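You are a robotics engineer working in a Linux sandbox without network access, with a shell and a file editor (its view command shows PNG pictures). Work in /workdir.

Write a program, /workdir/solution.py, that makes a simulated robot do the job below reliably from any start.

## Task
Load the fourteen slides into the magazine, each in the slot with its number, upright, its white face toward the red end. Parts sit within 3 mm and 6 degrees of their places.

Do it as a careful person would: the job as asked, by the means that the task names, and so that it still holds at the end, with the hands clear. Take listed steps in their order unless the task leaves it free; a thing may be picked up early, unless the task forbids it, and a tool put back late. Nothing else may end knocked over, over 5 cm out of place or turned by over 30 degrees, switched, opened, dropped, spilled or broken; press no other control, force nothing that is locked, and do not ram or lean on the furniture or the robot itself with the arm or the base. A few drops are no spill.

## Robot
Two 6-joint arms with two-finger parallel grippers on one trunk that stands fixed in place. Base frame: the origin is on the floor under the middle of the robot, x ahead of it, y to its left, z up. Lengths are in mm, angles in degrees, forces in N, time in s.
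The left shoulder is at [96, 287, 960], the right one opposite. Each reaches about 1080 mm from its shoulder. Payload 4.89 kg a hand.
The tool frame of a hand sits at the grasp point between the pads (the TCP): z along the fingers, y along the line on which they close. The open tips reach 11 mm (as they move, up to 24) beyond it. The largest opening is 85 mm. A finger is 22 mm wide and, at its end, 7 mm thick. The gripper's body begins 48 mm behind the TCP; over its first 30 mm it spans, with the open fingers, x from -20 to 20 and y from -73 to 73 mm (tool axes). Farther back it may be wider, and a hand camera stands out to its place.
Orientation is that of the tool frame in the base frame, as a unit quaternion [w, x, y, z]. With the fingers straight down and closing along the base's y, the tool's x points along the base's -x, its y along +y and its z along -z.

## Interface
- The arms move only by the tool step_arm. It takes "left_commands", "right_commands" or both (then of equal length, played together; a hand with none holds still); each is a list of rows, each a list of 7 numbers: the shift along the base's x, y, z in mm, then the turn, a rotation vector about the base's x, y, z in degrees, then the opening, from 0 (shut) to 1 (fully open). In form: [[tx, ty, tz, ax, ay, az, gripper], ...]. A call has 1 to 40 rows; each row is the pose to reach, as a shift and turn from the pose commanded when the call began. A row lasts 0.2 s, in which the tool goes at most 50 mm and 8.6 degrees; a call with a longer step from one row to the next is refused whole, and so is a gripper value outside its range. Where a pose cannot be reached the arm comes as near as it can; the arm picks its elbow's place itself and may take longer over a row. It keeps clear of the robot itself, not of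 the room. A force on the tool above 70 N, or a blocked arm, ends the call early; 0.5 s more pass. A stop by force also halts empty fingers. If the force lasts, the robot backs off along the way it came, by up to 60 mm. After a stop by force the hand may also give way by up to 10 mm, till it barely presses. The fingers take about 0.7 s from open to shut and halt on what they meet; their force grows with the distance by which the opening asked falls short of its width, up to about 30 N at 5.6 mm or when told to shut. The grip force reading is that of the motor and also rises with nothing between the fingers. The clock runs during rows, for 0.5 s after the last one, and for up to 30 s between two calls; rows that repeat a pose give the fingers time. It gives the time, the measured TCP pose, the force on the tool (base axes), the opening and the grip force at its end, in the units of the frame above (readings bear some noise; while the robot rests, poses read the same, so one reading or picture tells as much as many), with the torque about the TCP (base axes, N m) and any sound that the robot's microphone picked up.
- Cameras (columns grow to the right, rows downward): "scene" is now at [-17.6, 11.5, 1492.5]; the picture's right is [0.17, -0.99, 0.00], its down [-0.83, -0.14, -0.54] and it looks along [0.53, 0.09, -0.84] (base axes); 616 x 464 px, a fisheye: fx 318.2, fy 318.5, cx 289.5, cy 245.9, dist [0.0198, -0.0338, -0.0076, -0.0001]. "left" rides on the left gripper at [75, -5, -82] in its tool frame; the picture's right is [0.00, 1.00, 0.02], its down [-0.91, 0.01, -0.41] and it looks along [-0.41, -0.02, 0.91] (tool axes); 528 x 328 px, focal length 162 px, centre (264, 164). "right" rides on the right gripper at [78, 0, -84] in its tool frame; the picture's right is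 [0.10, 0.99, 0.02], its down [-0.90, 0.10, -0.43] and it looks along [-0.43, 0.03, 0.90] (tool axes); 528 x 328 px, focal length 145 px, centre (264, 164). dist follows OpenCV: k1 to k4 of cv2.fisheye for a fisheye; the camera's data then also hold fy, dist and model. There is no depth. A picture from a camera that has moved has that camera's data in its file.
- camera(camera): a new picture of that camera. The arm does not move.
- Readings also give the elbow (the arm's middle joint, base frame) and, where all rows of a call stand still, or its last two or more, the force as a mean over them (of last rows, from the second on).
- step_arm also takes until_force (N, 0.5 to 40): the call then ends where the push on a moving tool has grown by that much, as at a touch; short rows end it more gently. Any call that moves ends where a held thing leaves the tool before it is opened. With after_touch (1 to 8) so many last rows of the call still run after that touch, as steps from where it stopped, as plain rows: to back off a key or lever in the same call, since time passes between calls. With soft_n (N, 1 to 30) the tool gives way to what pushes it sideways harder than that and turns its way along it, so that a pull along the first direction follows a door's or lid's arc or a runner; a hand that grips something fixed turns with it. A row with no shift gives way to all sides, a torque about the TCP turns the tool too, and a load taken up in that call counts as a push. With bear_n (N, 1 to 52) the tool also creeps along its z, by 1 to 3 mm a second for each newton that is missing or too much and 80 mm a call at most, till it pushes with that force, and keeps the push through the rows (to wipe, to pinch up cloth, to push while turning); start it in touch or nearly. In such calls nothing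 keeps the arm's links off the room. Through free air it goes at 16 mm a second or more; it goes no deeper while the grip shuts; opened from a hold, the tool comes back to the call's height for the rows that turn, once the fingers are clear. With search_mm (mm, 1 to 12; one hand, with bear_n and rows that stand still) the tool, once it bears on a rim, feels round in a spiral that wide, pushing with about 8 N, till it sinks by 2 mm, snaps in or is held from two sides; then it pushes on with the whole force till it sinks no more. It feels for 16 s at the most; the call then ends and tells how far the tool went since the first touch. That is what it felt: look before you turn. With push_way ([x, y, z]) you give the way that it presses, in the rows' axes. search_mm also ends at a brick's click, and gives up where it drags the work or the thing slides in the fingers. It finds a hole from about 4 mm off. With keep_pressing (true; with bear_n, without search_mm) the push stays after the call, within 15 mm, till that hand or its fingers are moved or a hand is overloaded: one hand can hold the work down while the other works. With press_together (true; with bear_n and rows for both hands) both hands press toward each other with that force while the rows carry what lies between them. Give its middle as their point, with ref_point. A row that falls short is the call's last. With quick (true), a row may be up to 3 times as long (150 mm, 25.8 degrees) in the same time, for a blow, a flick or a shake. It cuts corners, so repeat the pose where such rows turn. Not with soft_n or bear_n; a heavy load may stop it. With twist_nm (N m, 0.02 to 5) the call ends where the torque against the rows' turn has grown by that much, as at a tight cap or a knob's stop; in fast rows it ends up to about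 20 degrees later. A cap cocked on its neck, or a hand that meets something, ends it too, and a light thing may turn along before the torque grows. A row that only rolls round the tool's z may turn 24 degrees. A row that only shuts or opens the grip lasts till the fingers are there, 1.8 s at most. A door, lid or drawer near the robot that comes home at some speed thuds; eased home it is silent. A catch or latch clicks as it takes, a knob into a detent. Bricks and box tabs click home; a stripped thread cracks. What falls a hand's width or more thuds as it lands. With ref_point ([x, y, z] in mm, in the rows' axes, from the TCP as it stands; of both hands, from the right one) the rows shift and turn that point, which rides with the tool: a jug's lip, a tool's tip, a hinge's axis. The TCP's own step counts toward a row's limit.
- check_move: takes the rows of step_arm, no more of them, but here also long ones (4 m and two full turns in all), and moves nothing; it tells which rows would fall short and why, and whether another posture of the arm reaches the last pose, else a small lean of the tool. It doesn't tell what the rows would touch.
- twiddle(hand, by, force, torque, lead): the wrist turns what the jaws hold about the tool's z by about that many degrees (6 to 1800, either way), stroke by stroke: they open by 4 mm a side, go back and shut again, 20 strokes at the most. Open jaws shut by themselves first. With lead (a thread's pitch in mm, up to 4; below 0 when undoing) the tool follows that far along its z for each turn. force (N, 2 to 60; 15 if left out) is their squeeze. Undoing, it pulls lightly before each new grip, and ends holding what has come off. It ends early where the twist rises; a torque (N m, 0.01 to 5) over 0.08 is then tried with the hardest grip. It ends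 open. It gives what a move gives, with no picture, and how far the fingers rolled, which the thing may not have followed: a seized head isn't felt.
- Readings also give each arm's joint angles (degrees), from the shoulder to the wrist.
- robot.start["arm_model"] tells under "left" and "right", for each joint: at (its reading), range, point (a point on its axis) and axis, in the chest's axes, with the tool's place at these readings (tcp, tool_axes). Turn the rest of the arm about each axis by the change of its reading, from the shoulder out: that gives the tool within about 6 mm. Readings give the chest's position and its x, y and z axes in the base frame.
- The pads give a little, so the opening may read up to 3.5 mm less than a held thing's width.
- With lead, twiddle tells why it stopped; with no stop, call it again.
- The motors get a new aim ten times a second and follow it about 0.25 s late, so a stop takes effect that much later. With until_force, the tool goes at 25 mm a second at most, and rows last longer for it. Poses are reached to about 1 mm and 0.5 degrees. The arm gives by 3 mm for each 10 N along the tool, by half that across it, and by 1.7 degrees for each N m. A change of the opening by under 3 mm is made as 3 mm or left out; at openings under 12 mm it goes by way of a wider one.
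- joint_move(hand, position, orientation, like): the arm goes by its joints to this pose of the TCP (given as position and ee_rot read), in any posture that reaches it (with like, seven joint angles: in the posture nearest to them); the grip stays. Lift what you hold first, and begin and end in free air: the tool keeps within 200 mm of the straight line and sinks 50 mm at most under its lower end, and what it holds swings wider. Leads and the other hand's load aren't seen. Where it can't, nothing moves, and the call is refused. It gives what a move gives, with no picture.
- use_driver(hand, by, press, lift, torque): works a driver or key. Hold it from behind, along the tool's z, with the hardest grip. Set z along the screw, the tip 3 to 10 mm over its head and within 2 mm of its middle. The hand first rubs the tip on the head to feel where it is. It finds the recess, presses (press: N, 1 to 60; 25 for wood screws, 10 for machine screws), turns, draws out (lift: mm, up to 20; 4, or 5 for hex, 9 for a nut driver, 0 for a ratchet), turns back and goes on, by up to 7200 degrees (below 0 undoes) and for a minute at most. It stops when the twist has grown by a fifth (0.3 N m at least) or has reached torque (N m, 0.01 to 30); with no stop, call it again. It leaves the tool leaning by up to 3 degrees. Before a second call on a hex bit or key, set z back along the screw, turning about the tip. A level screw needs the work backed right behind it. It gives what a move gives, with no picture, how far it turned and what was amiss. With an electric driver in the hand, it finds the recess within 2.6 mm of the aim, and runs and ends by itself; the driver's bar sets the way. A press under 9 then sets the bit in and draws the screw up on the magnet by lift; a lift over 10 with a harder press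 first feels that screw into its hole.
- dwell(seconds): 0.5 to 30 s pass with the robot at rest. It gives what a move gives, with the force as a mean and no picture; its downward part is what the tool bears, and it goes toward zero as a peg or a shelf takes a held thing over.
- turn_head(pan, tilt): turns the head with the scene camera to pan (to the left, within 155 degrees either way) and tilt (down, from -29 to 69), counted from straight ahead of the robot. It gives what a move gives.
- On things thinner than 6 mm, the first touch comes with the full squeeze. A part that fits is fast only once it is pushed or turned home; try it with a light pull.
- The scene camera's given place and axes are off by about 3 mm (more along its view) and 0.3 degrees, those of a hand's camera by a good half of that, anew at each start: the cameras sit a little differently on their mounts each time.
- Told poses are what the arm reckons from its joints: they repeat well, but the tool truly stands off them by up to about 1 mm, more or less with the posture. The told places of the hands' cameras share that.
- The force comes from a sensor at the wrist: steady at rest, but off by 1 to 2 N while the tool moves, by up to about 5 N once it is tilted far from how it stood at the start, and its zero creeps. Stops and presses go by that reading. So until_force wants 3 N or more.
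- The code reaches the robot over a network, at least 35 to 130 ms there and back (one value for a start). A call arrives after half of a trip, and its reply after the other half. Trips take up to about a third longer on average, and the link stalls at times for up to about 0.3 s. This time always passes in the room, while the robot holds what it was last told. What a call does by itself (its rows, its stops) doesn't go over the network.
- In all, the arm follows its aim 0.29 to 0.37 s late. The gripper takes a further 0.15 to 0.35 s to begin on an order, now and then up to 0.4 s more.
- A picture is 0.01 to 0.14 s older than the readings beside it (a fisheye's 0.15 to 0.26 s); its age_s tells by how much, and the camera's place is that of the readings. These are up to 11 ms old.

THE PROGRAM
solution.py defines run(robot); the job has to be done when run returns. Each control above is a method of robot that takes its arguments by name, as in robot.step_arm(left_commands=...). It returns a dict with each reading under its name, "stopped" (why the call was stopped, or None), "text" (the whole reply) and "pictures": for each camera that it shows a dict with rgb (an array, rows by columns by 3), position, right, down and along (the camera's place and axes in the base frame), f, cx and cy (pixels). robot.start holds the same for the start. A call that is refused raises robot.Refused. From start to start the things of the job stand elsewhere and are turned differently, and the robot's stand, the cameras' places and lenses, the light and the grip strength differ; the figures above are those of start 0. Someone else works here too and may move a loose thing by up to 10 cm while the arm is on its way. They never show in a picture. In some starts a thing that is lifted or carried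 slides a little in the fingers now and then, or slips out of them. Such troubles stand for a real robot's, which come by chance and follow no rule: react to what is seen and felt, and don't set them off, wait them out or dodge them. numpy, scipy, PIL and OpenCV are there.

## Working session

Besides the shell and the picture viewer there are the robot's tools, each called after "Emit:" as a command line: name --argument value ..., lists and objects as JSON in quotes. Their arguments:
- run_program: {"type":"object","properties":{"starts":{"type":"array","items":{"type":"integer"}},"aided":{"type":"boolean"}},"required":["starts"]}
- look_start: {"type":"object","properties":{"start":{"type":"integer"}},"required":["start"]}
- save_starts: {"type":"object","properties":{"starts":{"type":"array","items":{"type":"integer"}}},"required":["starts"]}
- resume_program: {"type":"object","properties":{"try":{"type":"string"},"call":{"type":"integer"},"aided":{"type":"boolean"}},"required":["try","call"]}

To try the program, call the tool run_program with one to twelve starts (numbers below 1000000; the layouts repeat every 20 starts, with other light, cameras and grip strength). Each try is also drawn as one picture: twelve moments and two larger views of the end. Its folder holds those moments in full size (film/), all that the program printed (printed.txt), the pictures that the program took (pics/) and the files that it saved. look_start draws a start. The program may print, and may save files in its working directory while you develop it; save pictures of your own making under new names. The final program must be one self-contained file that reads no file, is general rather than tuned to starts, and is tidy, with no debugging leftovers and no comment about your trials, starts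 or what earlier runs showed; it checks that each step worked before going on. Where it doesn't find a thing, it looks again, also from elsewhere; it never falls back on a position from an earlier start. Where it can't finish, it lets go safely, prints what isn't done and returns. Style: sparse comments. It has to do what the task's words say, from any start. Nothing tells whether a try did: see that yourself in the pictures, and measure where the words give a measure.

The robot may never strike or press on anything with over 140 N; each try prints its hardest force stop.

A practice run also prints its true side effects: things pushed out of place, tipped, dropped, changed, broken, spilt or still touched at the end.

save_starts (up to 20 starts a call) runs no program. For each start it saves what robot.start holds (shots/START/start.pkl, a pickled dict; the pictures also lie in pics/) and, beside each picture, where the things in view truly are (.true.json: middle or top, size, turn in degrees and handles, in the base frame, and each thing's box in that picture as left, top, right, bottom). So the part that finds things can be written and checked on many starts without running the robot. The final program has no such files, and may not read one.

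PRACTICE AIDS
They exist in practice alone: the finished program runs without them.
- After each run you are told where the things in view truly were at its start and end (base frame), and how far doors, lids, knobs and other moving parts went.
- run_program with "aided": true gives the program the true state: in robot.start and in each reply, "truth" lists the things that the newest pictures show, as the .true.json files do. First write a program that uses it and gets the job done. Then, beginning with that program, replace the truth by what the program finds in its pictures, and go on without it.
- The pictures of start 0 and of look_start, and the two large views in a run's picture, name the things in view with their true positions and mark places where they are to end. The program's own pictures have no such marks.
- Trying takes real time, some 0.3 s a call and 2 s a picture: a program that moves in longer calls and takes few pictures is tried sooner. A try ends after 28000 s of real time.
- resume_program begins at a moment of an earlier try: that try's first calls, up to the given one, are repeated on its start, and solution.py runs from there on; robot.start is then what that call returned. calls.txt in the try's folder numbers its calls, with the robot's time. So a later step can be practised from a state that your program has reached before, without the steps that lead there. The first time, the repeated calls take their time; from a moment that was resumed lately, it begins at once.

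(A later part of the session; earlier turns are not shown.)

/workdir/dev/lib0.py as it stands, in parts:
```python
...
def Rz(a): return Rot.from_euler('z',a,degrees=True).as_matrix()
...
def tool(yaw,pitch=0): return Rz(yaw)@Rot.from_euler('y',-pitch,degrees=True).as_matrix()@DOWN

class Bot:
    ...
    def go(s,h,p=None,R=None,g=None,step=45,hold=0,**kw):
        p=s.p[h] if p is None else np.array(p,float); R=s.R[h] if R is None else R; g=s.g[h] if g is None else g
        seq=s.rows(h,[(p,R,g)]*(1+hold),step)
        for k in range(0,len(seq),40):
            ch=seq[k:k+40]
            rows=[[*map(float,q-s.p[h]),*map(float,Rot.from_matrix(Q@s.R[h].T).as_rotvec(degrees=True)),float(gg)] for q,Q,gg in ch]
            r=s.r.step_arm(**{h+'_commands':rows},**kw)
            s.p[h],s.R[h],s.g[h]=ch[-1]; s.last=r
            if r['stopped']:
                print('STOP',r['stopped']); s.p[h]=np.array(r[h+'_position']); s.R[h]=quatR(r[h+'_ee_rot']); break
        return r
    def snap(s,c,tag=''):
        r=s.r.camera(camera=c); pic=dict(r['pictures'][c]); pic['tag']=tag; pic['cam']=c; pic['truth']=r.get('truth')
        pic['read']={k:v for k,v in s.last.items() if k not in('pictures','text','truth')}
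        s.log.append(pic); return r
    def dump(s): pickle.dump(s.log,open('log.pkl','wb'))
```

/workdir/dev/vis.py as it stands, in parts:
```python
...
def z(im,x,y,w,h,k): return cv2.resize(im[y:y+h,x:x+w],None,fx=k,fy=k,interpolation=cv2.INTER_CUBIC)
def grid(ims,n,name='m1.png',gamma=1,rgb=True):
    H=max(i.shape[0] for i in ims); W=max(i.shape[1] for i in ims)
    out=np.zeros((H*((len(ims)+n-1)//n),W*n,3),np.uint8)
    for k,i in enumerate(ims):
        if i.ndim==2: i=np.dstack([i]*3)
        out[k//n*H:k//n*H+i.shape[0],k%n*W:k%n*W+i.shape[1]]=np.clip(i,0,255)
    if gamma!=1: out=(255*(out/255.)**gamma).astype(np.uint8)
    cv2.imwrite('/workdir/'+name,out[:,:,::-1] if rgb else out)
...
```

Emit:
run_program --starts '[2]' --aided true

```text
start 2: the program ran to its end; ended at 268 s after 242 calls; force stops 0; side effects: none; picture: runs/005_start2/film.png
truly, at the start (base frame, mm): slide magazine middle [609.0, 61.0, 749.0], turned 3.0 degrees; mounted slide middle [777.0, 191.0, 780.0], turned -70.0 degrees; mounted slide middle [634.0, -181.0, 780.0], turned 49.0 degrees; mounted slide middle [583.0, -241.0, 780.0], turned -131.0 degrees; mounted slide middle [722.0, 337.0, 780.0], turned -70.0 degrees; mounted slide middle [592.0, -151.0, 767.0], turned 58.0 degrees; mounted slide middle [625.0, -72.0, 767.0], turned 43.0 degrees; mounted slide middle [734.0, -165.0, 792.0], turned -131.0 degrees; mounted slide middle [783.0, 360.0, 792.0], turned 110.0 degrees; mounted slide middle [677.0, 236.0, 767.0], turned -71.0 degrees; mounted slide middle [683.0, -224.0, 792.0], turned -131.0 degrees; mounted slide middle [728.0, 176.0, 767.0], turned 108.0 degrees; mounted slide middle [838.0, 214.0, 792.0], turned -70.0 degrees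; mounted slide middle [750.0, 264.0, 780.0], turned 110.0 degrees; mounted slide middle [685.0, -122.0, 780.0], turned -131.0 degrees; sorting stand middle [634.0, -181.0, 755.0], turned -131.0 degrees
truly, at the end (base frame, mm): slide magazine middle [609.0, 61.0, 749.0], turned 3.0 degrees; mounted slide middle [555.0, 59.0, 769.0], turned -87.0 degrees; mounted slide middle [639.0, 63.0, 769.0], turned 92.0 degrees; mounted slide middle [651.0, 62.0, 769.0], turned -87.0 degrees; mounted slide middle [567.0, 61.0, 777.0], turned -87.0 degrees; mounted slide middle [615.0, 62.0, 769.0], turned 93.0 degrees; mounted slide middle [627.0, 63.0, 769.0], turned 93.0 degrees; mounted slide middle [674.0, 64.0, 769.0], turned -87.0 degrees; mounted slide middle [591.0, 61.0, 769.0], turned 93.0 degrees; mounted slide middle [531.0, 58.0, 769.0], turned -87.0 degrees; mounted slide middle [687.0, 64.0, 769.0], turned -87.0 degrees; mounted slide middle [543.0, 59.0, 769.0], turned 93.0 degrees; mounted slide middle [602.0, 61.0, 769.0], turned -87.0 degrees; mounted slide middle [579.0, 59.0, 769.0], turned 93.0 degrees; mounted slide middle [663.0, 63.0, 769.0], turned -87.0 degrees; sorting stand middle [634.0, -181.0, 755.0], turned -131.0 degrees
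w lies on the row's line, as far along as the tool got
  ins [-0.5 -0.8 90.2] [-0.1, -0.1, 1.4]
   slide magazine [ 0.  0. 16.] 3.0 0 [733.0, 766.0]
   mounted slide [-42.9   2.3  44. ] -87.0 25 [744.0, 810.0]
4 w 50.0 50.0 19.8 [750.3, 264.3, 902.7] [([749.0, 264.0, 868.0], 110.0, 0)]
  ins [ 0.6  0.3 79.4] [0.7, 0.0, 0.3]
   slide magazine [ 0.  0. 16.] 3.0 0 [733.0, 766.0]
   mounted slide [-30.1  -0.4  36. ] 93.0 0 [744.0, 794.0]
5 w 50.0 50.0 19.9 [783.2, 360.3, 902.7] [([783.0, 360.0, 868.0], 110.0, 0)]
  ins [ 0.5  0.1 81. ] [-0.3, 0.5, 4.3]
   slide magazine [ 0.  0. 16.] 3.0 0 [733.0, 766.0]
   mounted slide [-18.    0.9  36. ] 93.0 0 [744.0, 794.0]
6 w 50.0 50.0 20.7 [838.0, 213.8, 902.7] [([837.0, 213.0, 867.0], -70.0, 0)]
  ins [ 0.4  0.  79.1] [0.5, 0.0, -0.2]
   slide magazine [ 0.  0. 16.] 3.0 0 [733.0, 766.0]
   mounted slide [-7.   0.4 36. ] -87.0 2 [744.0, 794.0]
7 w 50.0 50.0 20.2 [592.4, -150.2, 902.9] [([593.0, -151.0, 868.0], 58.0, 0)]
  ins [ 0.   0.4 79.1] [-0.1, -0.3, -0.3]
   slide magazine [ 0.  0. 16.] 3.0 0 [733.0, 766.0]
   mounted slide [ 6.   0.7 36. ] 93.0 0 [744.0, 794.0]
8 w 50.0 50.0 20.4 [625.1, -71.4, 903.2] [([625.0, -72.0, 868.0], 43.0, 0)]
  ins [-0.1  0.4 79.6] [0.4, 0.4, -0.2]
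   slide magazine [ 0.  0. 16.] 3.0 0 [733.0, 766.0]
   mounted slide [18.   0.1 36. ] 93.0 1 [744.0, 794.0]
9 w 50.0 50.0 19.9 [634.2, -180.9, 902.7] [([635.0, -181.0, 868.0], 49.0, 0)]
  ins [-0.1  0.4 80.9] [-0.2, 0.3, 3.2]
   slide magazine [ 0.  0. 16.] 3.0 0 [733.0, 766.0]
   mounted slide [30.1  0.4 36. ] 92.0 0 [744.0, 794.0]
10 w 50.0 50.0 20.3 [582.7, -240.7, 903.0] [([582.0, -240.0, 868.0], -131.0, 0)]
  ins [-0.1  0.5 79.2] [0.0, 0.6, -0.4]
   slide magazine [ 0.  0. 16.] 3.0 0 [733.0, 766.0]
   mounted slide [42.  -1.2 36. ] -87.0 0 [744.0, 794.0]
11 w 50.0 50.0 20.2 [685.3, -121.3, 903.0] [([686.0, -122.0, 868.0], -131.0, 0)]
  ins [-0.2  0.7 79. ] [0.4, 0.5, -0.2]
   slide magazine [ 0.  0. 16.] 3.0 0 [733.0, 766.0]
   mounted slide [54.  -0.8 36. ] -87.0 0 [744.0, 794.0]
12 w 50.0 50.0 18.0 [734.1, -164.4, 902.9] [([734.0, -164.0, 868.0], -131.0, 0)]
  ins [-0.4  0.4 79.2] [-0.5, 0.7, -0.2]
   slide magazine [ 0.  0. 16.] 3.0 0 [733.0, 766.0]
   mounted slide [66.1 -0.5 36. ] -87.0 1 [744.0, 794.0]
13 w 50.0 50.0 18.2 [683.3, -223.2, 902.7] [([684.0, -223.0, 868.0], -131.0, 0)]
  ins [-0.2  0.2 79.8] [0.2, 0.3, -0.2]
   slide magazine [ 0.  0. 16.] 3.0 0 [733.0, 766.0]
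   mounted slide [78.1 -1.1 36. ] -87.0 0 [744.0, 794.0]
```

```bash
cd /workdir; head -20 runs/005_start2/printed.txt; python3 -c "
import sys; sys.path.insert(0,'dev')
from vis import *
L=pickle.load(open('runs/005_start2/log.pkl','rb'))
print(len(L))
grid([z(L[i]['rgb'],114,60,300,240,1.7) for i in (10,11,15,16,17,18,19,35,36,67,69,70)],3,gamma=.8)
"
```

```text
0 w 50.0 50.0 20.7 [677.3, 236.2, 902.9] [([677.0, 236.0, 867.0], -71.0, 0)]
STOP stopped in row 4 (left hand): the force on the tool changed by as much as was asked; the commanded pose now lies on the row's line, as far along as the tool got
  ins [ 0.3  0.2 88.4] [0.2, 0.2, 0.4]
   slide magazine [ 0.  0. 16.] 3.0 0 [733.0, 766.0]
   mounted slide [-78.    2.1  41. ] -87.0 6 [746.0, 801.0]
1 w 50.0 50.0 20.2 [727.6, 176.0, 903.8] [([728.0, 176.0, 868.0], 108.0, 0)]
STOP stopped in row 4 (left hand): the force on the tool changed by as much as was asked; the commanded pose now lies on the row's line, as far along as the tool got
  ins [ 0.   0.2 88.2] [0.1, 0.4, -0.3]
   slide magazine [ 0.  0. 16.] 3.0 0 [733.0, 766.0]
   mounted slide [-66.    1.5  36. ] 93.0 0 [744.0, 794.0]
2 w 50.0 50.0 20.2 [776.6, 190.6, 903.6] [([777.0, 190.0, 868.0], -70.0, 0)]
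STOP stopped in row 4 (left hand): the force on the tool changed by as much as was asked; the commanded pose now lies on the row's line, as far along as the tool got
  ins [-0.1  0.4 87.8] [-0.6, 0.2, -0.6]
   slide magazine [ 0.  0. 16.] 3.0 0 [733.0, 766.0]
   mounted slide [-55.    0.9  36. ] -87.0 1 [744.0, 794.0]
3 w 50.0 50.0 20.3 [721.4, 336.7, 904.0] [([723.0, 337.0, 868.0], -70.0, 0)]
STOP stopped in row 4 (left hand): the force on the tool changed by as much as was asked; the commanded pose now lies on the row's line, as far along as the tool got
  ins [-0.5 -0.8 90.2] [-0.1, -0.1, 1.4]
   slide magazine [ 0.  0. 16.] 3.0 0 [733.0, 766.0]
   mounted slide [-42.9   2.3  44. ] -87.0 25 [744.0, 810.0]
71
```

View /workdir/m1.png

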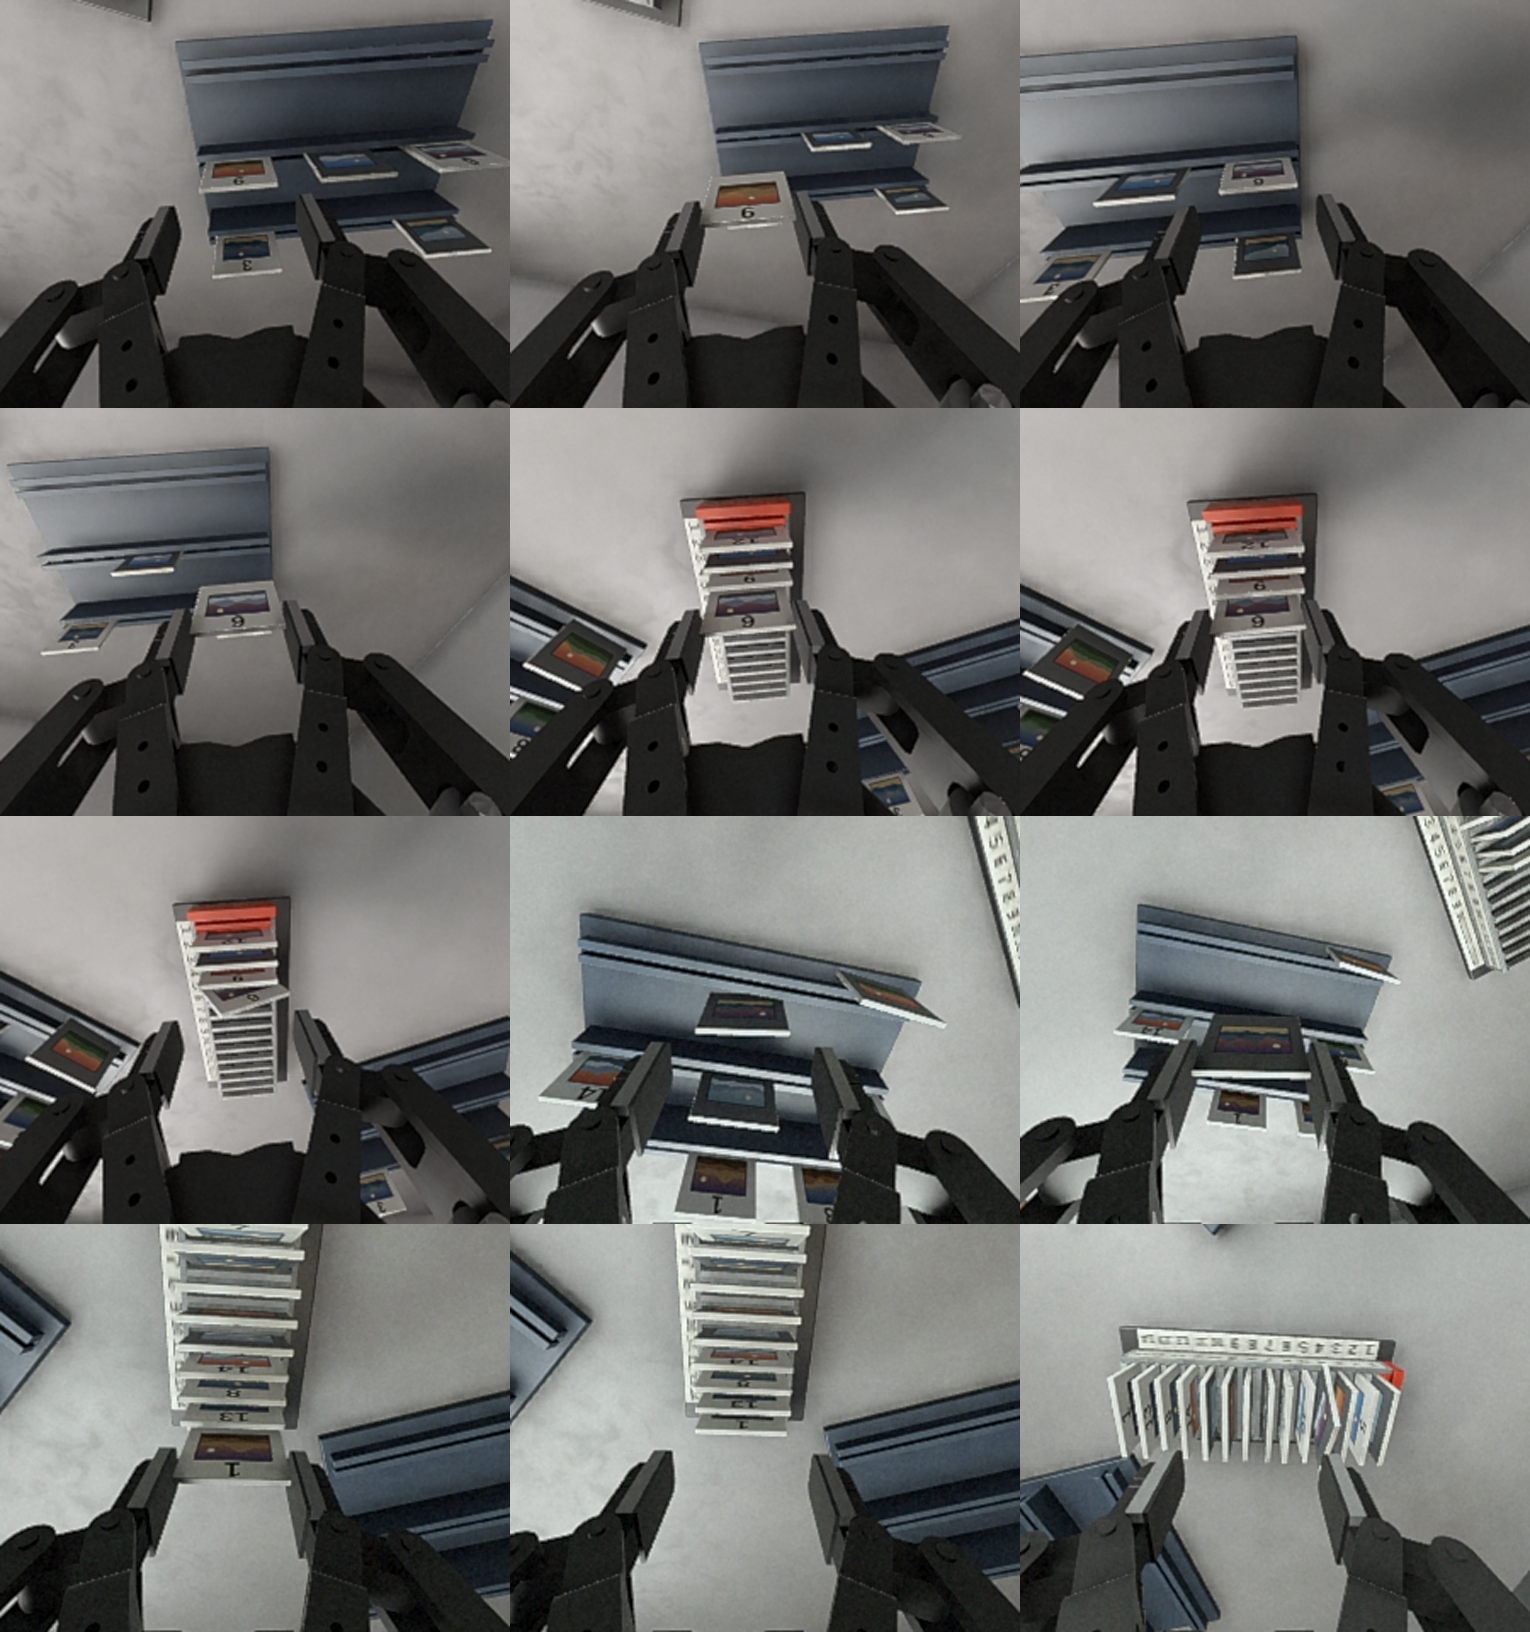

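```bash
cd /workdir && cat > dev/ex4.py <<'EOF'
def wrap(a): return (a+180)%360-180
def run(robot):
    b=Bot(robot)
    out=open('notes.txt','w')
    def P(*a): print(*a,file=out,flush=True)
    for h,sg in (('left',1),('right',-1)): b.go(h,[420,sg*420,1000],tool(0))
    r=b.snap('scene','scene')
    T=r['truth']
    mag=[t for t in T if t['name']=='slide magazine'][0]
    S=[t for t in T if t['name']=='mounted slide']
    c=np.array(mag['centre']); c[2]=mag['foot_top_z'][0]; my=mag['yaw']
    k=0
    order=[0,2,4,6,8,10,12,1,3,5,7,9,11,13]
    def chk(r,tag):
        extra={k:v for k,v in r.items() if not k.startswith(('left','right','chest','head')) and k not in('text','truth','pictures','clock') and v}
        if extra: P('   !',tag,r['clock'],extra)
        return r
    for h in ('left','right'):
        sg=1 if h=='left' else -1
        mine=[t for t in S if (t['centre'][1]-c[1]-20)*sg>0]
        hd=-20 if h=='left' else 30
        for yw,pt in ((-120,0),(0,0),(120,0),(0,30)):
            R=tool(hd+yw,pt); p=c-R@[50,0,0]*(pt==0); p[2]=c[2]+110
            b.go(h,p+[0,0,40],R); b.go(h,p,R,hold=1); b.snap(h,'cal')
        mid=[t for t in mine if abs(t['centre'][2]-c[2]-47)<3]
        sc=np.mean([t['centre'] for t in mid],0); sc[2]=c[2]; sy=(mid[0]['yaw']+180)%180-90
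        b.go(h,b.p[h]+[0,0,60])
        for off,pt in (([-150,-50*sg,220],35),([-150,50*sg,220],35),([-60,0,260],15)):
            R=tool(sy,pt); b.go(h,sc+Rz(sy)@off-R@[76,0,-83],R,hold=1); b.snap(h,'survey')
        for t in sorted(mine,key=lambda t:t['centre'][2]):
            s=np.array(t['centre'])
            if np.hypot(s[0]-60,s[1]-420*sg)>895: continue
            y=(t['yaw']+180)%180-90
            top=s[2]+25
            chk(b.go(h,[s[0],s[1],c[2]+170],tool(y),g=62/85),'to')
            chk(b.go(h,[s[0],s[1],top+45],hold=1),'hover'); r2=b.snap(h,'hover')
            u=min([u for u in r2['truth'] if u['name']=='mounted slide'],key=lambda u:np.linalg.norm(u['centre']-s))
            if np.linalg.norm(u['centre']-s)>2:
                P('MOVED',t,[(u['centre'],u['yaw'],u['tilt']) for u in r2['truth']]); continue
            chk(b.go(h,[s[0],s[1],top+21.5-10],step=15),'down')
            r=chk(b.go(h,g=0.5,hold=1),'grip'); w0=r[h+'_width']; gf=r[h+'_grip_force']
            chk(b.go(h,[s[0],s[1],top+40],step=10),'lift')
            r=chk(b.go(h,[s[0],s[1],c[2]+170]),'lift2')
            p=c+Rz(my)@[(order[k]-6.5)*12,0,0]; y=(my+90)%180-90
            chk(b.go(h,p+[0,0,170],tool(y)),'carry')
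            r=chk(b.go(h,p+[0,0,36+61.5],hold=1),'lower'); r2=b.snap(h,'pre')
            P(k,'w',w0,r[h+'_width'],gf,[(np.round(b.R[h].T@(u['centre']-b.p[h]),1).tolist(),u['tilt']) for u in r2['truth'] if np.linalg.norm(u['centre']-b.p[h])<50])
            r=b.go(h,p+[0,0,61+21.5+1],until_force=5,step=5)
            for dy in (1,-1,2,-2):
                if not r['stopped']: break
                P('  blocked',np.round(r[h+'_position']-p,1))
                q=p+Rz(my)@[0,dy,0]
                b.go(h,q+[0,0,93],tool(y),hold=1); r=b.go(h,q+[0,0,61+21.5+1],until_force=5,step=5)
            chk(b.go(h,g=60/85,hold=1),'open')
            b.go(h,p+[0,0,110],hold=1); r2=b.snap(h,'post')
            for u in r2['truth']:
                if np.linalg.norm(u['centre'][:2]-p[:2])<8 and u['name']!='slide magazine': P('  ',np.round(Rz(-my)@(u['centre']-c),1),u['yaw'],u['tilt'])
            b.go(h,p+[0,0,170])
            k+=1
        b.go(h,[420,sg*420,1000],tool(0),g=1)
    b.snap('scene','end')
    b.dump()
EOF
sed -i "s/print('STOP',r\['stopped'\]); //" dev/lib0.py
cat dev/lib0.py dev/ex4.py > solution.py
```

```text
(no output)
```

Emit:
run_program --starts '[1,5,6,7,9,4]' --aided true

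```text
start 1: the program ran to its end; ended at 304 s after 254 calls; force stops 0; side effects: none; picture: runs/006_start1/film.png
truly, at the start (base frame, mm): slide magazine middle [639.0, 47.0, 754.0], turned -166.0 degrees; mounted slide middle [650.0, 258.0, 772.0], turned 91.0 degrees; mounted slide middle [685.0, -275.0, 784.0], turned 67.0 degrees; mounted slide middle [717.0, -204.0, 784.0], turned 67.0 degrees; mounted slide middle [712.0, 415.0, 784.0], turned -89.0 degrees; mounted slide middle [777.0, 416.0, 796.0], turned -89.0 degrees; mounted slide middle [714.0, 337.0, 784.0], turned 91.0 degrees; mounted slide middle [696.0, -117.0, 771.0], turned -110.0 degrees; mounted slide middle [807.0, -159.0, 796.0], turned 66.0 degrees; mounted slide middle [748.0, -132.0, 784.0], turned 66.0 degrees; mounted slide middle [776.0, -230.0, 796.0], turned 66.0 degrees; mounted slide middle [634.0, 318.0, 771.0], turned 93.0 degrees; mounted slide middle [780.0, 260.0, 796.0], turned 90.0 degrees; mounted slide middle [715.0, 259.0, 784.0], turned -90.0 degrees; mounted slide middle [647.0, -165.0, 771.0], turned 58.0 degrees; sorting stand middle [714.0, 337.0, 759.0], turned -89.0 degrees
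truly, at the end (base frame, mm): slide magazine middle [639.0, 47.0, 754.0], turned -166.0 degrees; mounted slide middle [692.0, 60.0, 774.0], turned 104.0 degrees; mounted slide middle [657.0, 51.0, 774.0], turned 104.0 degrees; mounted slide middle [633.0, 45.0, 774.0], turned 104.0 degrees; mounted slide middle [668.0, 55.0, 774.0], turned -76.0 degrees; mounted slide middle [599.0, 37.0, 774.0], turned -76.0 degrees; mounted slide middle [645.0, 48.0, 774.0], turned 104.0 degrees; mounted slide middle [703.0, 63.0, 774.0], turned -76.0 degrees; mounted slide middle [587.0, 34.0, 774.0], turned 104.0 degrees; mounted slide middle [610.0, 40.0, 774.0], turned 104.0 degrees; mounted slide middle [564.0, 27.0, 774.0], turned 104.0 degrees; mounted slide middle [715.0, 66.0, 774.0], turned 104.0 degrees; mounted slide middle [575.0, 30.0, 774.0], turned 104.0 degrees; mounted slide middle [622.0, 42.0, 774.0], turned -76.0 degrees; mounted slide middle [680.0, 57.0, 774.0], turned 104.0 degrees; sorting stand middle [714.0, 337.0, 759.0], turned -89.0 degrees

start 5: the program ran to its end; ended at 328 s after 254 calls; force stops 0; side effects: none; picture: runs/006_start5/film.png
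truly, at the start (base frame, mm): slide magazine middle [556.0, 162.0, 760.0], turned 40.0 degrees; mounted slide middle [659.0, 435.0, 778.0], turned 93.0 degrees; mounted slide middle [675.0, 367.0, 778.0], turned 97.0 degrees; mounted slide middle [789.0, 388.0, 803.0], turned -77.0 degrees; mounted slide middle [691.0, 526.0, 791.0], turned 103.0 degrees; mounted slide middle [726.0, 373.0, 791.0], turned 103.0 degrees; mounted slide middle [754.0, 540.0, 803.0], turned 103.0 degrees; mounted slide middle [708.0, 450.0, 791.0], turned -77.0 degrees; mounted slide middle [654.0, 20.0, 778.0], turned 104.0 degrees; mounted slide middle [781.0, -29.0, 803.0], turned -79.0 degrees; mounted slide middle [667.0, -61.0, 778.0], turned 96.0 degrees; mounted slide middle [702.0, 35.0, 791.0], turned -79.0 degrees; mounted slide middle [718.0, -41.0, 791.0], turned -79.0 degrees; mounted slide middle [766.0, 48.0, 803.0], turned 101.0 degrees; mounted slide middle [733.0, -118.0, 791.0], turned -79.0 degrees; sorting stand middle [708.0, 450.0, 766.0], turned -77.0 degrees
truly, at the end (base frame, mm): slide magazine middle [556.0, 162.0, 760.0], turned 40.0 degrees; mounted slide middle [496.0, 112.0, 780.0], turned 130.0 degrees; mounted slide middle [516.0, 127.0, 780.0], turned 130.0 degrees; mounted slide middle [589.0, 189.0, 780.0], turned -50.0 degrees; mounted slide middle [533.0, 143.0, 780.0], turned 130.0 degrees; mounted slide middle [552.0, 159.0, 780.0], turned 131.0 degrees; mounted slide middle [606.0, 205.0, 780.0], turned 130.0 degrees; mounted slide middle [570.0, 174.0, 780.0], turned -50.0 degrees; mounted slide middle [506.0, 119.0, 780.0], turned 130.0 degrees; mounted slide middle [598.0, 196.0, 780.0], turned -50.0 degrees; mounted slide middle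 [525.0, 135.0, 780.0], turned 131.0 degrees; mounted slide middle [543.0, 151.0, 780.0], turned -50.0 degrees; mounted slide middle [561.0, 166.0, 780.0], turned -50.0 degrees; mounted slide middle [616.0, 212.0, 780.0], turned 130.0 degrees; mounted slide middle [580.0, 181.0, 780.0], turned -50.0 degrees; sorting stand middle [708.0, 450.0, 766.0], turned -77.0 degrees

start 6: the program ran to its end; ended at 363 s after 256 calls; force stops 0; side effects: none; picture: runs/006_start6/film.png
truly, at the start (base frame, mm): slide magazine middle [634.0, 104.0, 753.0], turned 88.0 degrees; mounted slide middle [740.0, -93.0, 795.0], turned 81.0 degrees; mounted slide middle [706.0, 359.0, 783.0], turned 93.0 degrees; mounted slide middle [767.0, 440.0, 795.0], turned -87.0 degrees; mounted slide middle [655.0, 342.0, 770.0], turned -89.0 degrees; mounted slide middle [710.0, 281.0, 783.0], turned 93.0 degrees; mounted slide middle [775.0, 284.0, 795.0], turned 93.0 degrees; mounted slide middle [676.0, -83.0, 783.0], turned -99.0 degrees; mounted slide middle [599.0, -149.0, 771.0], turned 81.0 degrees; mounted slide middle [602.0, -71.0, 770.0], turned 80.0 degrees; mounted slide middle [702.0, 437.0, 783.0], turned -87.0 degrees; mounted slide middle [663.0, -160.0, 783.0], turned 81.0 degrees; mounted slide middle [658.0, 268.0, 770.0], turned -83.0 degrees; mounted slide middle [727.0, -170.0, 795.0], turned -99.0 degrees; mounted slide middle [651.0, -237.0, 783.0], turned -99.0 degrees; sorting stand middle [706.0, 359.0, 758.0], turned -87.0 degrees
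truly, at the end (base frame, mm): slide magazine middle [634.0, 104.0, 753.0], turned 88.0 degrees; mounted slide middle [636.0, 158.0, 773.0], turned 179.0 degrees; mounted slide middle [633.0, 74.0, 773.0], turned 178.0 degrees; mounted slide middle [635.0, 146.0, 773.0], turned -2.0 degrees; mounted slide middle [631.0, 26.0, 773.0], turned -2.0 degrees; mounted slide middle [634.0, 98.0, 773.0], turned 178.0 degrees; mounted slide middle [636.0, 170.0, 773.0], turned 178.0 degrees; mounted slide middle [633.0, 86.0, 773.0], turned -2.0 degrees; mounted slide middle [632.0, 62.0, 773.0], turned 178.0 degrees; mounted slide middle [631.0, 38.0, 773.0], turned 178.0 degrees; mounted slide middle [634.0, 122.0, 773.0], turned -2.0 degrees; mounted slide middle [634.0, 110.0, 773.0], turned 178.0 degrees; mounted slide middle [633.0, 50.0, 773.0], turned -2.0 degrees; mounted slide middle [637.0, 182.0, 773.0], turned -2.0 degrees; mounted slide middle [635.0, 135.0, 773.0], turned -2.0 degrees; sorting stand middle [706.0, 359.0, 758.0], turned -87.0 degrees

start 7: the program ran to its end; ended at 319 s after 254 calls; force stops 0; side effects: none; picture: runs/006_start7/film.png
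truly, at the start (base frame, mm): slide magazine middle [605.0, 92.0, 747.0], turned -9.0 degrees; mounted slide middle [713.0, 390.0, 790.0], turned 73.0 degrees; mounted slide middle [532.0, 291.0, 765.0], turned 78.0 degrees; mounted slide middle [650.0, 408.0, 778.0], turned 73.0 degrees; mounted slide middle [628.0, 334.0, 778.0], turned 73.0 degrees; mounted slide middle [668.0, 240.0, 790.0], turned -107.0 degrees; mounted slide middle [606.0, 259.0, 778.0], turned 73.0 degrees; mounted slide middle [577.0, 340.0, 765.0], turned -101.0 degrees; mounted slide middle [677.0, -84.0, 790.0], turned 132.0 degrees; mounted slide middle [729.0, -142.0, 790.0], turned -48.0 degrees; mounted slide middle [681.0, -185.0, 778.0], turned -48.0 degrees; mounted slide middle [629.0, -127.0, 778.0], turned -48.0 degrees; mounted slide middle [733.0, -243.0, 778.0], turned 132.0 degrees; mounted slide middle [576.0, -181.0, 765.0], turned 130.0 degrees; mounted slide middle [637.0, -213.0, 765.0], turned -45.0 degrees; sorting stand middle [681.0, -185.0, 753.0], turned -48.0 degrees
truly, at the end (base frame, mm): slide magazine middle [605.0, 92.0, 747.0], turned -9.0 degrees; mounted slide middle [647.0, 86.0, 767.0], turned 81.0 degrees; mounted slide middle [528.0, 104.0, 767.0], turned 81.0 degrees; mounted slide middle [576.0, 97.0, 767.0], turned 81.0 degrees; mounted slide middle [599.0, 93.0, 767.0], turned 81.0 degrees; mounted slide middle [670.0, 81.0, 767.0], turned -99.0 degrees; mounted slide middle [623.0, 88.0, 767.0], turned 81.0 degrees; mounted slide middle [551.0, 100.0, 767.0], turned -99.0 degrees; mounted slide middle [659.0, 84.0, 767.0], turned 81.0 degrees; mounted slide middle [682.0, 80.0, 767.0], turned -99.0 degrees; mounted slide middle [587.0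, 95.0, 767.0], turned -99.0 degrees; mounted slide middle [611.0, 90.0, 767.0], turned -99.0 degrees; mounted slide middle [635.0, 88.0, 767.0], turned 81.0 degrees; mounted slide middle [540.0, 102.0, 767.0], turned 81.0 degrees; mounted slide middle [564.0, 98.0, 767.0], turned -99.0 degrees; sorting stand middle [628.0, 334.0, 753.0], turned -107.0 degrees

start 9: the program ran to its end; ended at 361 s after 254 calls; force stops 0; side effects: none; picture: runs/006_start9/film.png
truly, at the start (base frame, mm): slide magazine middle [638.0, 38.0, 766.0], turned 111.0 degrees; mounted slide middle [674.0, 312.0, 784.0], turned 93.0 degrees; mounted slide middle [691.0, 236.0, 784.0], turned 101.0 degrees; mounted slide middle [700.0, 407.0, 797.0], turned 103.0 degrees; mounted slide middle [718.0, 331.0, 797.0], turned 103.0 degrees; mounted slide middle [763.0, 422.0, 809.0], turned 103.0 degrees; mounted slide middle [799.0, 270.0, 809.0], turned -77.0 degrees; mounted slide middle [735.0, 255.0, 797.0], turned -77.0 degrees; mounted slide middle [638.0, -122.0, 797.0], turned -71.0 degrees; mounted slide middle [663.0, -196.0, 797.0], turned -71.0 degrees; mounted slide middle [565.0, -145.0, 784.0], turned -68.0 degrees; mounted slide middle [700.0, -101.0, 809.0], turned 109.0 degrees; mounted slide middle [688.0, -270.0, 797.0], turned 109.0 degrees; mounted slide middle [591.0, -228.0, 784.0], turned -81.0 degrees; mounted slide middle [725.0, -175.0, 809.0], turned 109.0 degrees; sorting stand middle [663.0, -196.0, 772.0], turned -71.0 degrees
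truly, at the end (base frame, mm): slide magazine middle [638.0, 38.0, 766.0], turned 111.0 degrees; mounted slide middle [665.0, -35.0, 786.0], turned 21.0 degrees; mounted slide middle [658.0, -12.0, 786.0], turned 20.0 degrees; mounted slide middle [650.0, 10.0, 786.0], turned 21.0 degrees; mounted slide middle [640.0, 32.0, 786.0], turned 21.0 degrees; mounted slide middle [624.0, 77.0, 786.0], turned 21.0 degrees; mounted slide middle [614.0, 100.0, 786.0], turned -159.0 degrees; mounted slide middle [632.0, 55.0, 786.0], turned -159.0 degrees; mounted slide middle [645.0, 21.0, 786.0], turned -159.0 degrees; mounted slide middle [636.0, 43.0, 786.0], turned -159.0 degrees; mounted slide middle [662.0, -23.0, 786.0], turned -159.0 degrees; mounted slide middle [619.0, 88.0, 786.0], turned 21.0 degrees; mounted slide middle [627.0, 66.0, 786.0], turned 21.0 degrees; mounted slide middle [654.0, -1.0, 786.0], turned -159.0 degrees; mounted slide middle [610.0, 111.0, 786.0], turned 21.0 degrees; sorting stand middle [718.0, 331.0, 772.0], turned -77.0 degrees

start 4: the program ran to its end; ended at 309 s after 254 calls; force stops 0; side effects: none; picture: runs/006_start4/film.png
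truly, at the start (base frame, mm): slide magazine middle [662.0, 75.0, 749.0], turned -165.0 degrees; mounted slide middle [788.0, 406.0, 792.0], turned 113.0 degrees; mounted slide middle [699.0, 283.0, 768.0], turned 113.0 degrees; mounted slide middle [729.0, 380.0, 780.0], turned 113.0 degrees; mounted slide middle [723.0, 203.0, 767.0], turned -67.0 degrees; mounted slide middle [790.0, 237.0, 780.0], turned 113.0 degrees; mounted slide middle [759.0, 309.0, 780.0], turned -66.0 degrees; mounted slide middle [849.0, 262.0, 792.0], turned 113.0 degrees; mounted slide middle [706.0, -193.0, 767.0], turned -96.0 degrees; mounted slide middle [820.0, -197.0, 792.0], turned -91.0 degrees; mounted slide middle [755.0, -196.0, 780.0], turned -91.0 degrees; mounted slide middle [691.0, -118.0, 768.0], turned 90.0 degrees; mounted slide middle [754.0, -274.0, 780.0], turned 89.0 degrees; mounted slide middle [821.0, -119.0, 792.0], turned 89.0 degrees; mounted slide middle [756.0, -118.0, 780.0], turned -91.0 degrees; sorting stand middle [755.0, -196.0, 755.0], turned -91.0 degrees
truly, at the end (base frame, mm): slide magazine middle [662.0, 75.0, 749.0], turned -165.0 degrees; mounted slide middle [621.0, 64.0, 769.0], turned 105.0 degrees; mounted slide middle [714.0, 89.0, 769.0], turned 105.0 degrees; mounted slide middle [691.0, 83.0, 769.0], turned 105.0 degrees; mounted slide middle [737.0, 96.0, 769.0], turned -75.0 degrees; mounted slide middle [668.0, 77.0, 769.0], turned 105.0 degrees; mounted slide middle [645.0, 69.0, 769.0], turned -75.0 degrees; mounted slide middle [599.0, 57.0, 769.0], turned 105.0 degrees; mounted slide middle [726.0, 92.0, 769.0], turned -75.0 degrees; mounted slide middle [610.0, 61.0, 769.0], turned -75.0 degrees; mounted slide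 middle [679.0, 79.0, 769.0], turned -75.0 degrees; mounted slide middle [702.0, 85.0, 769.0], turned 105.0 degrees; mounted slide middle [656.0, 74.0, 769.0], turned 105.0 degrees; mounted slide middle [587.0, 55.0, 769.0], turned 105.0 degrees; mounted slide middle [633.0, 67.0, 769.0], turned -75.0 degrees; sorting stand middle [759.0, 309.0, 755.0], turned -67.0 degrees
```

```bash
cd /workdir; for s in 1 5 6 7 9 4; do echo == $s; grep -v '^   \[' runs/006_start$s/notes.txt | sed 's/w 50.0 50.0//' | tr '\n' ';' | cut -c1-900; echo; done
```

```text
== 1
0  21.7 [([-0.3, 0.0, 36.5], 0)];1  20.9 [([-0.8, 0.8, 35.5], 3)];2  21.3 [([-1.0, 0.5, 36.5], 0)];3  21.5 [([0.9, -0.2, 36.5], 0)];4  21.2 [([-0.5, 0.2, 35.5], 0)];5  21.0 [([-0.8, -0.0, 36.5], 0)];6  20.8 [([-0.0, -0.0, 35.5], 0)];7  20.9 [([-1.2, 0.8, 36.5], 0)];8  21.6 [([-0.4, 0.8, 36.5], 0)];9  20.8 [([0.3, 0.7, 35.5], 0)];10  21.1 [([0.1, 0.5, 35.5], 0)];11  21.4 [([-1.4, 1.0, 36.5], 0)];12  21.1 [([-0.6, 0.9, 36.5], 0)];13  21.3 [([0.1, 0.9, 36.5], 0)];

== 5
0  40.7 [([0.1, 0.3, 36.5], 0)];1  40.9 [([-0.1, -0.5, 36.5], 0)];2  40.8 [([0.5, -0.5, 36.5], 0)];3  41.3 [([0.4, 0.1, 36.5], 0)];4  41.3 [([-0.4, 0.2, 36.5], 0)];5  41.2 [([0.1, 0.1, 36.5], 0)];6  40.7 [([-0.1, -0.6, 36.5], 0)];7  40.8 [([-0.1, -0.8, 36.5], 0)];8  40.6 [([-0.1, -0.1, 36.5], 0)];9  41.0 [([-0.3, -0.8, 36.5], 0)];10  40.6 [([0.2, -0.9, 36.5], 0)];11  41.1 [([-1.2, -0.1, 36.5], 0)];12  41.2 [([-0.7, -0.2, 36.5], 0)];13  40.8 [([-0.1, -0.3, 36.5], 0)];

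== 6
0  23.1 [([-0.9, 0.3, 36.5], 0)];1  23.2 [([0.0, 0.1, 36.5], 0)];2  22.8 [([0.0, -0.0, 35.5], 0)];3  23.1 [([0.0, 0.8, 35.5], 0)];4  22.5 [([0.0, 0.6, 36.5], 0)];5  22.2 [([-0.0, 0.5, 35.5], 0)];6  23.6 [([-0.0, 0.3, 36.5], 0)];7  23.2 [([1.0, -0.3, 36.5], 0)];8  23.1 [([0.0, -0.5, 36.5], 0)];9  23.1 [([0.0, 0.4, 36.5], 0)];10  23.3 [([0.0, 0.2, 35.5], 0)];11  23.3 [([-0.0, 0.0, 36.5], 0)];12  23.0 [([-0.1, -1.1, 35.5], 0)];13  23.4 [([-0.1, -0.3, 36.5], 0)];  blocked [-0.4  0.1 88.9];

== 7
0  30.4 [([-0.1, -0.2, 37.5], 0)];1  30.5 [([0.6, -0.5, 37.5], 0)];2  30.1 [([0.3, -0.7, 36.5], 0)];3  30.4 [([0.1, 0.0, 36.5], 0)];4  30.0 [([-0.2, -0.1, 36.5], 0)];5  30.2 [([0.4, -0.5, 36.5], 0)];6  30.1 [([0.1, -0.7, 36.5], 0)];7  24.5 [([-0.2, -0.3, 36.5], 0)];8  30.2 [([-0.6, -0.5, 37.5], 0)];9  30.6 [([-0.7, 0.3, 37.5], 0)];10  30.5 [([0.9, -0.2, 36.5], 0)];11  30.2 [([-0.4, -0.2, 36.5], 0)];12  30.2 [([-0.7, -0.4, 37.5], 0)];13  30.0 [([-0.9, 0.3, 36.5], 0)];

== 9
0  23.6 [([0.7, 0.3, 37.5], 0)];1  23.9 [([0.2, 0.8, 36.5], 0)];2  23.1 [([0.9, 0.6, 37.5], 0)];3  23.6 [([0.3, 1.0, 36.5], 0)];4  23.4 [([0.4, -0.4, 36.5], 0)];5  23.5 [([-0.6, 0.9, 37.5], 0)];6  23.9 [([0.1, 0.7, 37.5], 0)];7  23.8 [([-1.4, -0.2, 36.5], 0)];8  23.4 [([0.2, 0.0, 36.5], 0)];9  23.0 [([-1.3, 0.1, 37.5], 0)];10  22.9 [([-0.6, -0.1, 36.5], 0)];11  23.3 [([-2.1, -0.0, 37.5], 0)];12  23.3 [([-0.5, 0.2, 36.5], 0)];13  23.3 [([-0.7, -0.3, 36.5], 0)];

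== 4
0 w 50.1 50.1 25.7 [([0.4, -0.1, 36.5], 0)];1 w 50.1 50.1 25.5 [([0.1, 0.1, 36.5], 0)];2 w 50.1 50.1 25.6 [([-0.1, 0.2, 36.5], 0)];3 w 50.1 50.1 25.7 [([0.7, 0.6, 36.5], 0)];4 w 50.1 50.1 25.5 [([0.7, -0.2, 36.5], 0)];5 w 50.1 50.1 25.7 [([0.4, -0.0, 36.5], 0)];6 w 50.1 50.1 25.6 [([0.2, 0.1, 36.5], 0)];7 w 50.1 50.1 25.8 [([0.5, 1.1, 36.5], 0)];8 w 50.1 50.1 25.5 [([0.3, 1.2, 35.5], 0)];9 w 50.1 50.1 25.8 [([0.3, 0.4, 36.5], 0)];10 w 50.1 50.1 25.7 [([0.1, 0.6, 36.5], 0)];11 w 50.1 50.1 25.2 [([1.0, 0.0, 36.5], 0)];12 w 50.1 50.1 25.3 [([0.8, 0.2, 36.5], 0)];13 w 50.1 50.1 26.0 [([-0.4, 0.1, 36.5], 0)];
```

```bash
cd /workdir && python3 -c "
import sys; sys.path.insert(0,'dev')
from vis import *
ims=[]
for s in (1,5,6,7,9,4):
    L=pickle.load(open(f'runs/006_start{s}/log.pkl','rb'))
    C=[p for p in L if p['tag']=='cal']; S=[p for p in L if p['tag']=='survey']
    ims+=[z(p['rgb'],64,0,400,240,1) for p in (C[s%8],S[0],S[3],S[5])]
grid(ims,4)
"
```

```text
(no output)
```

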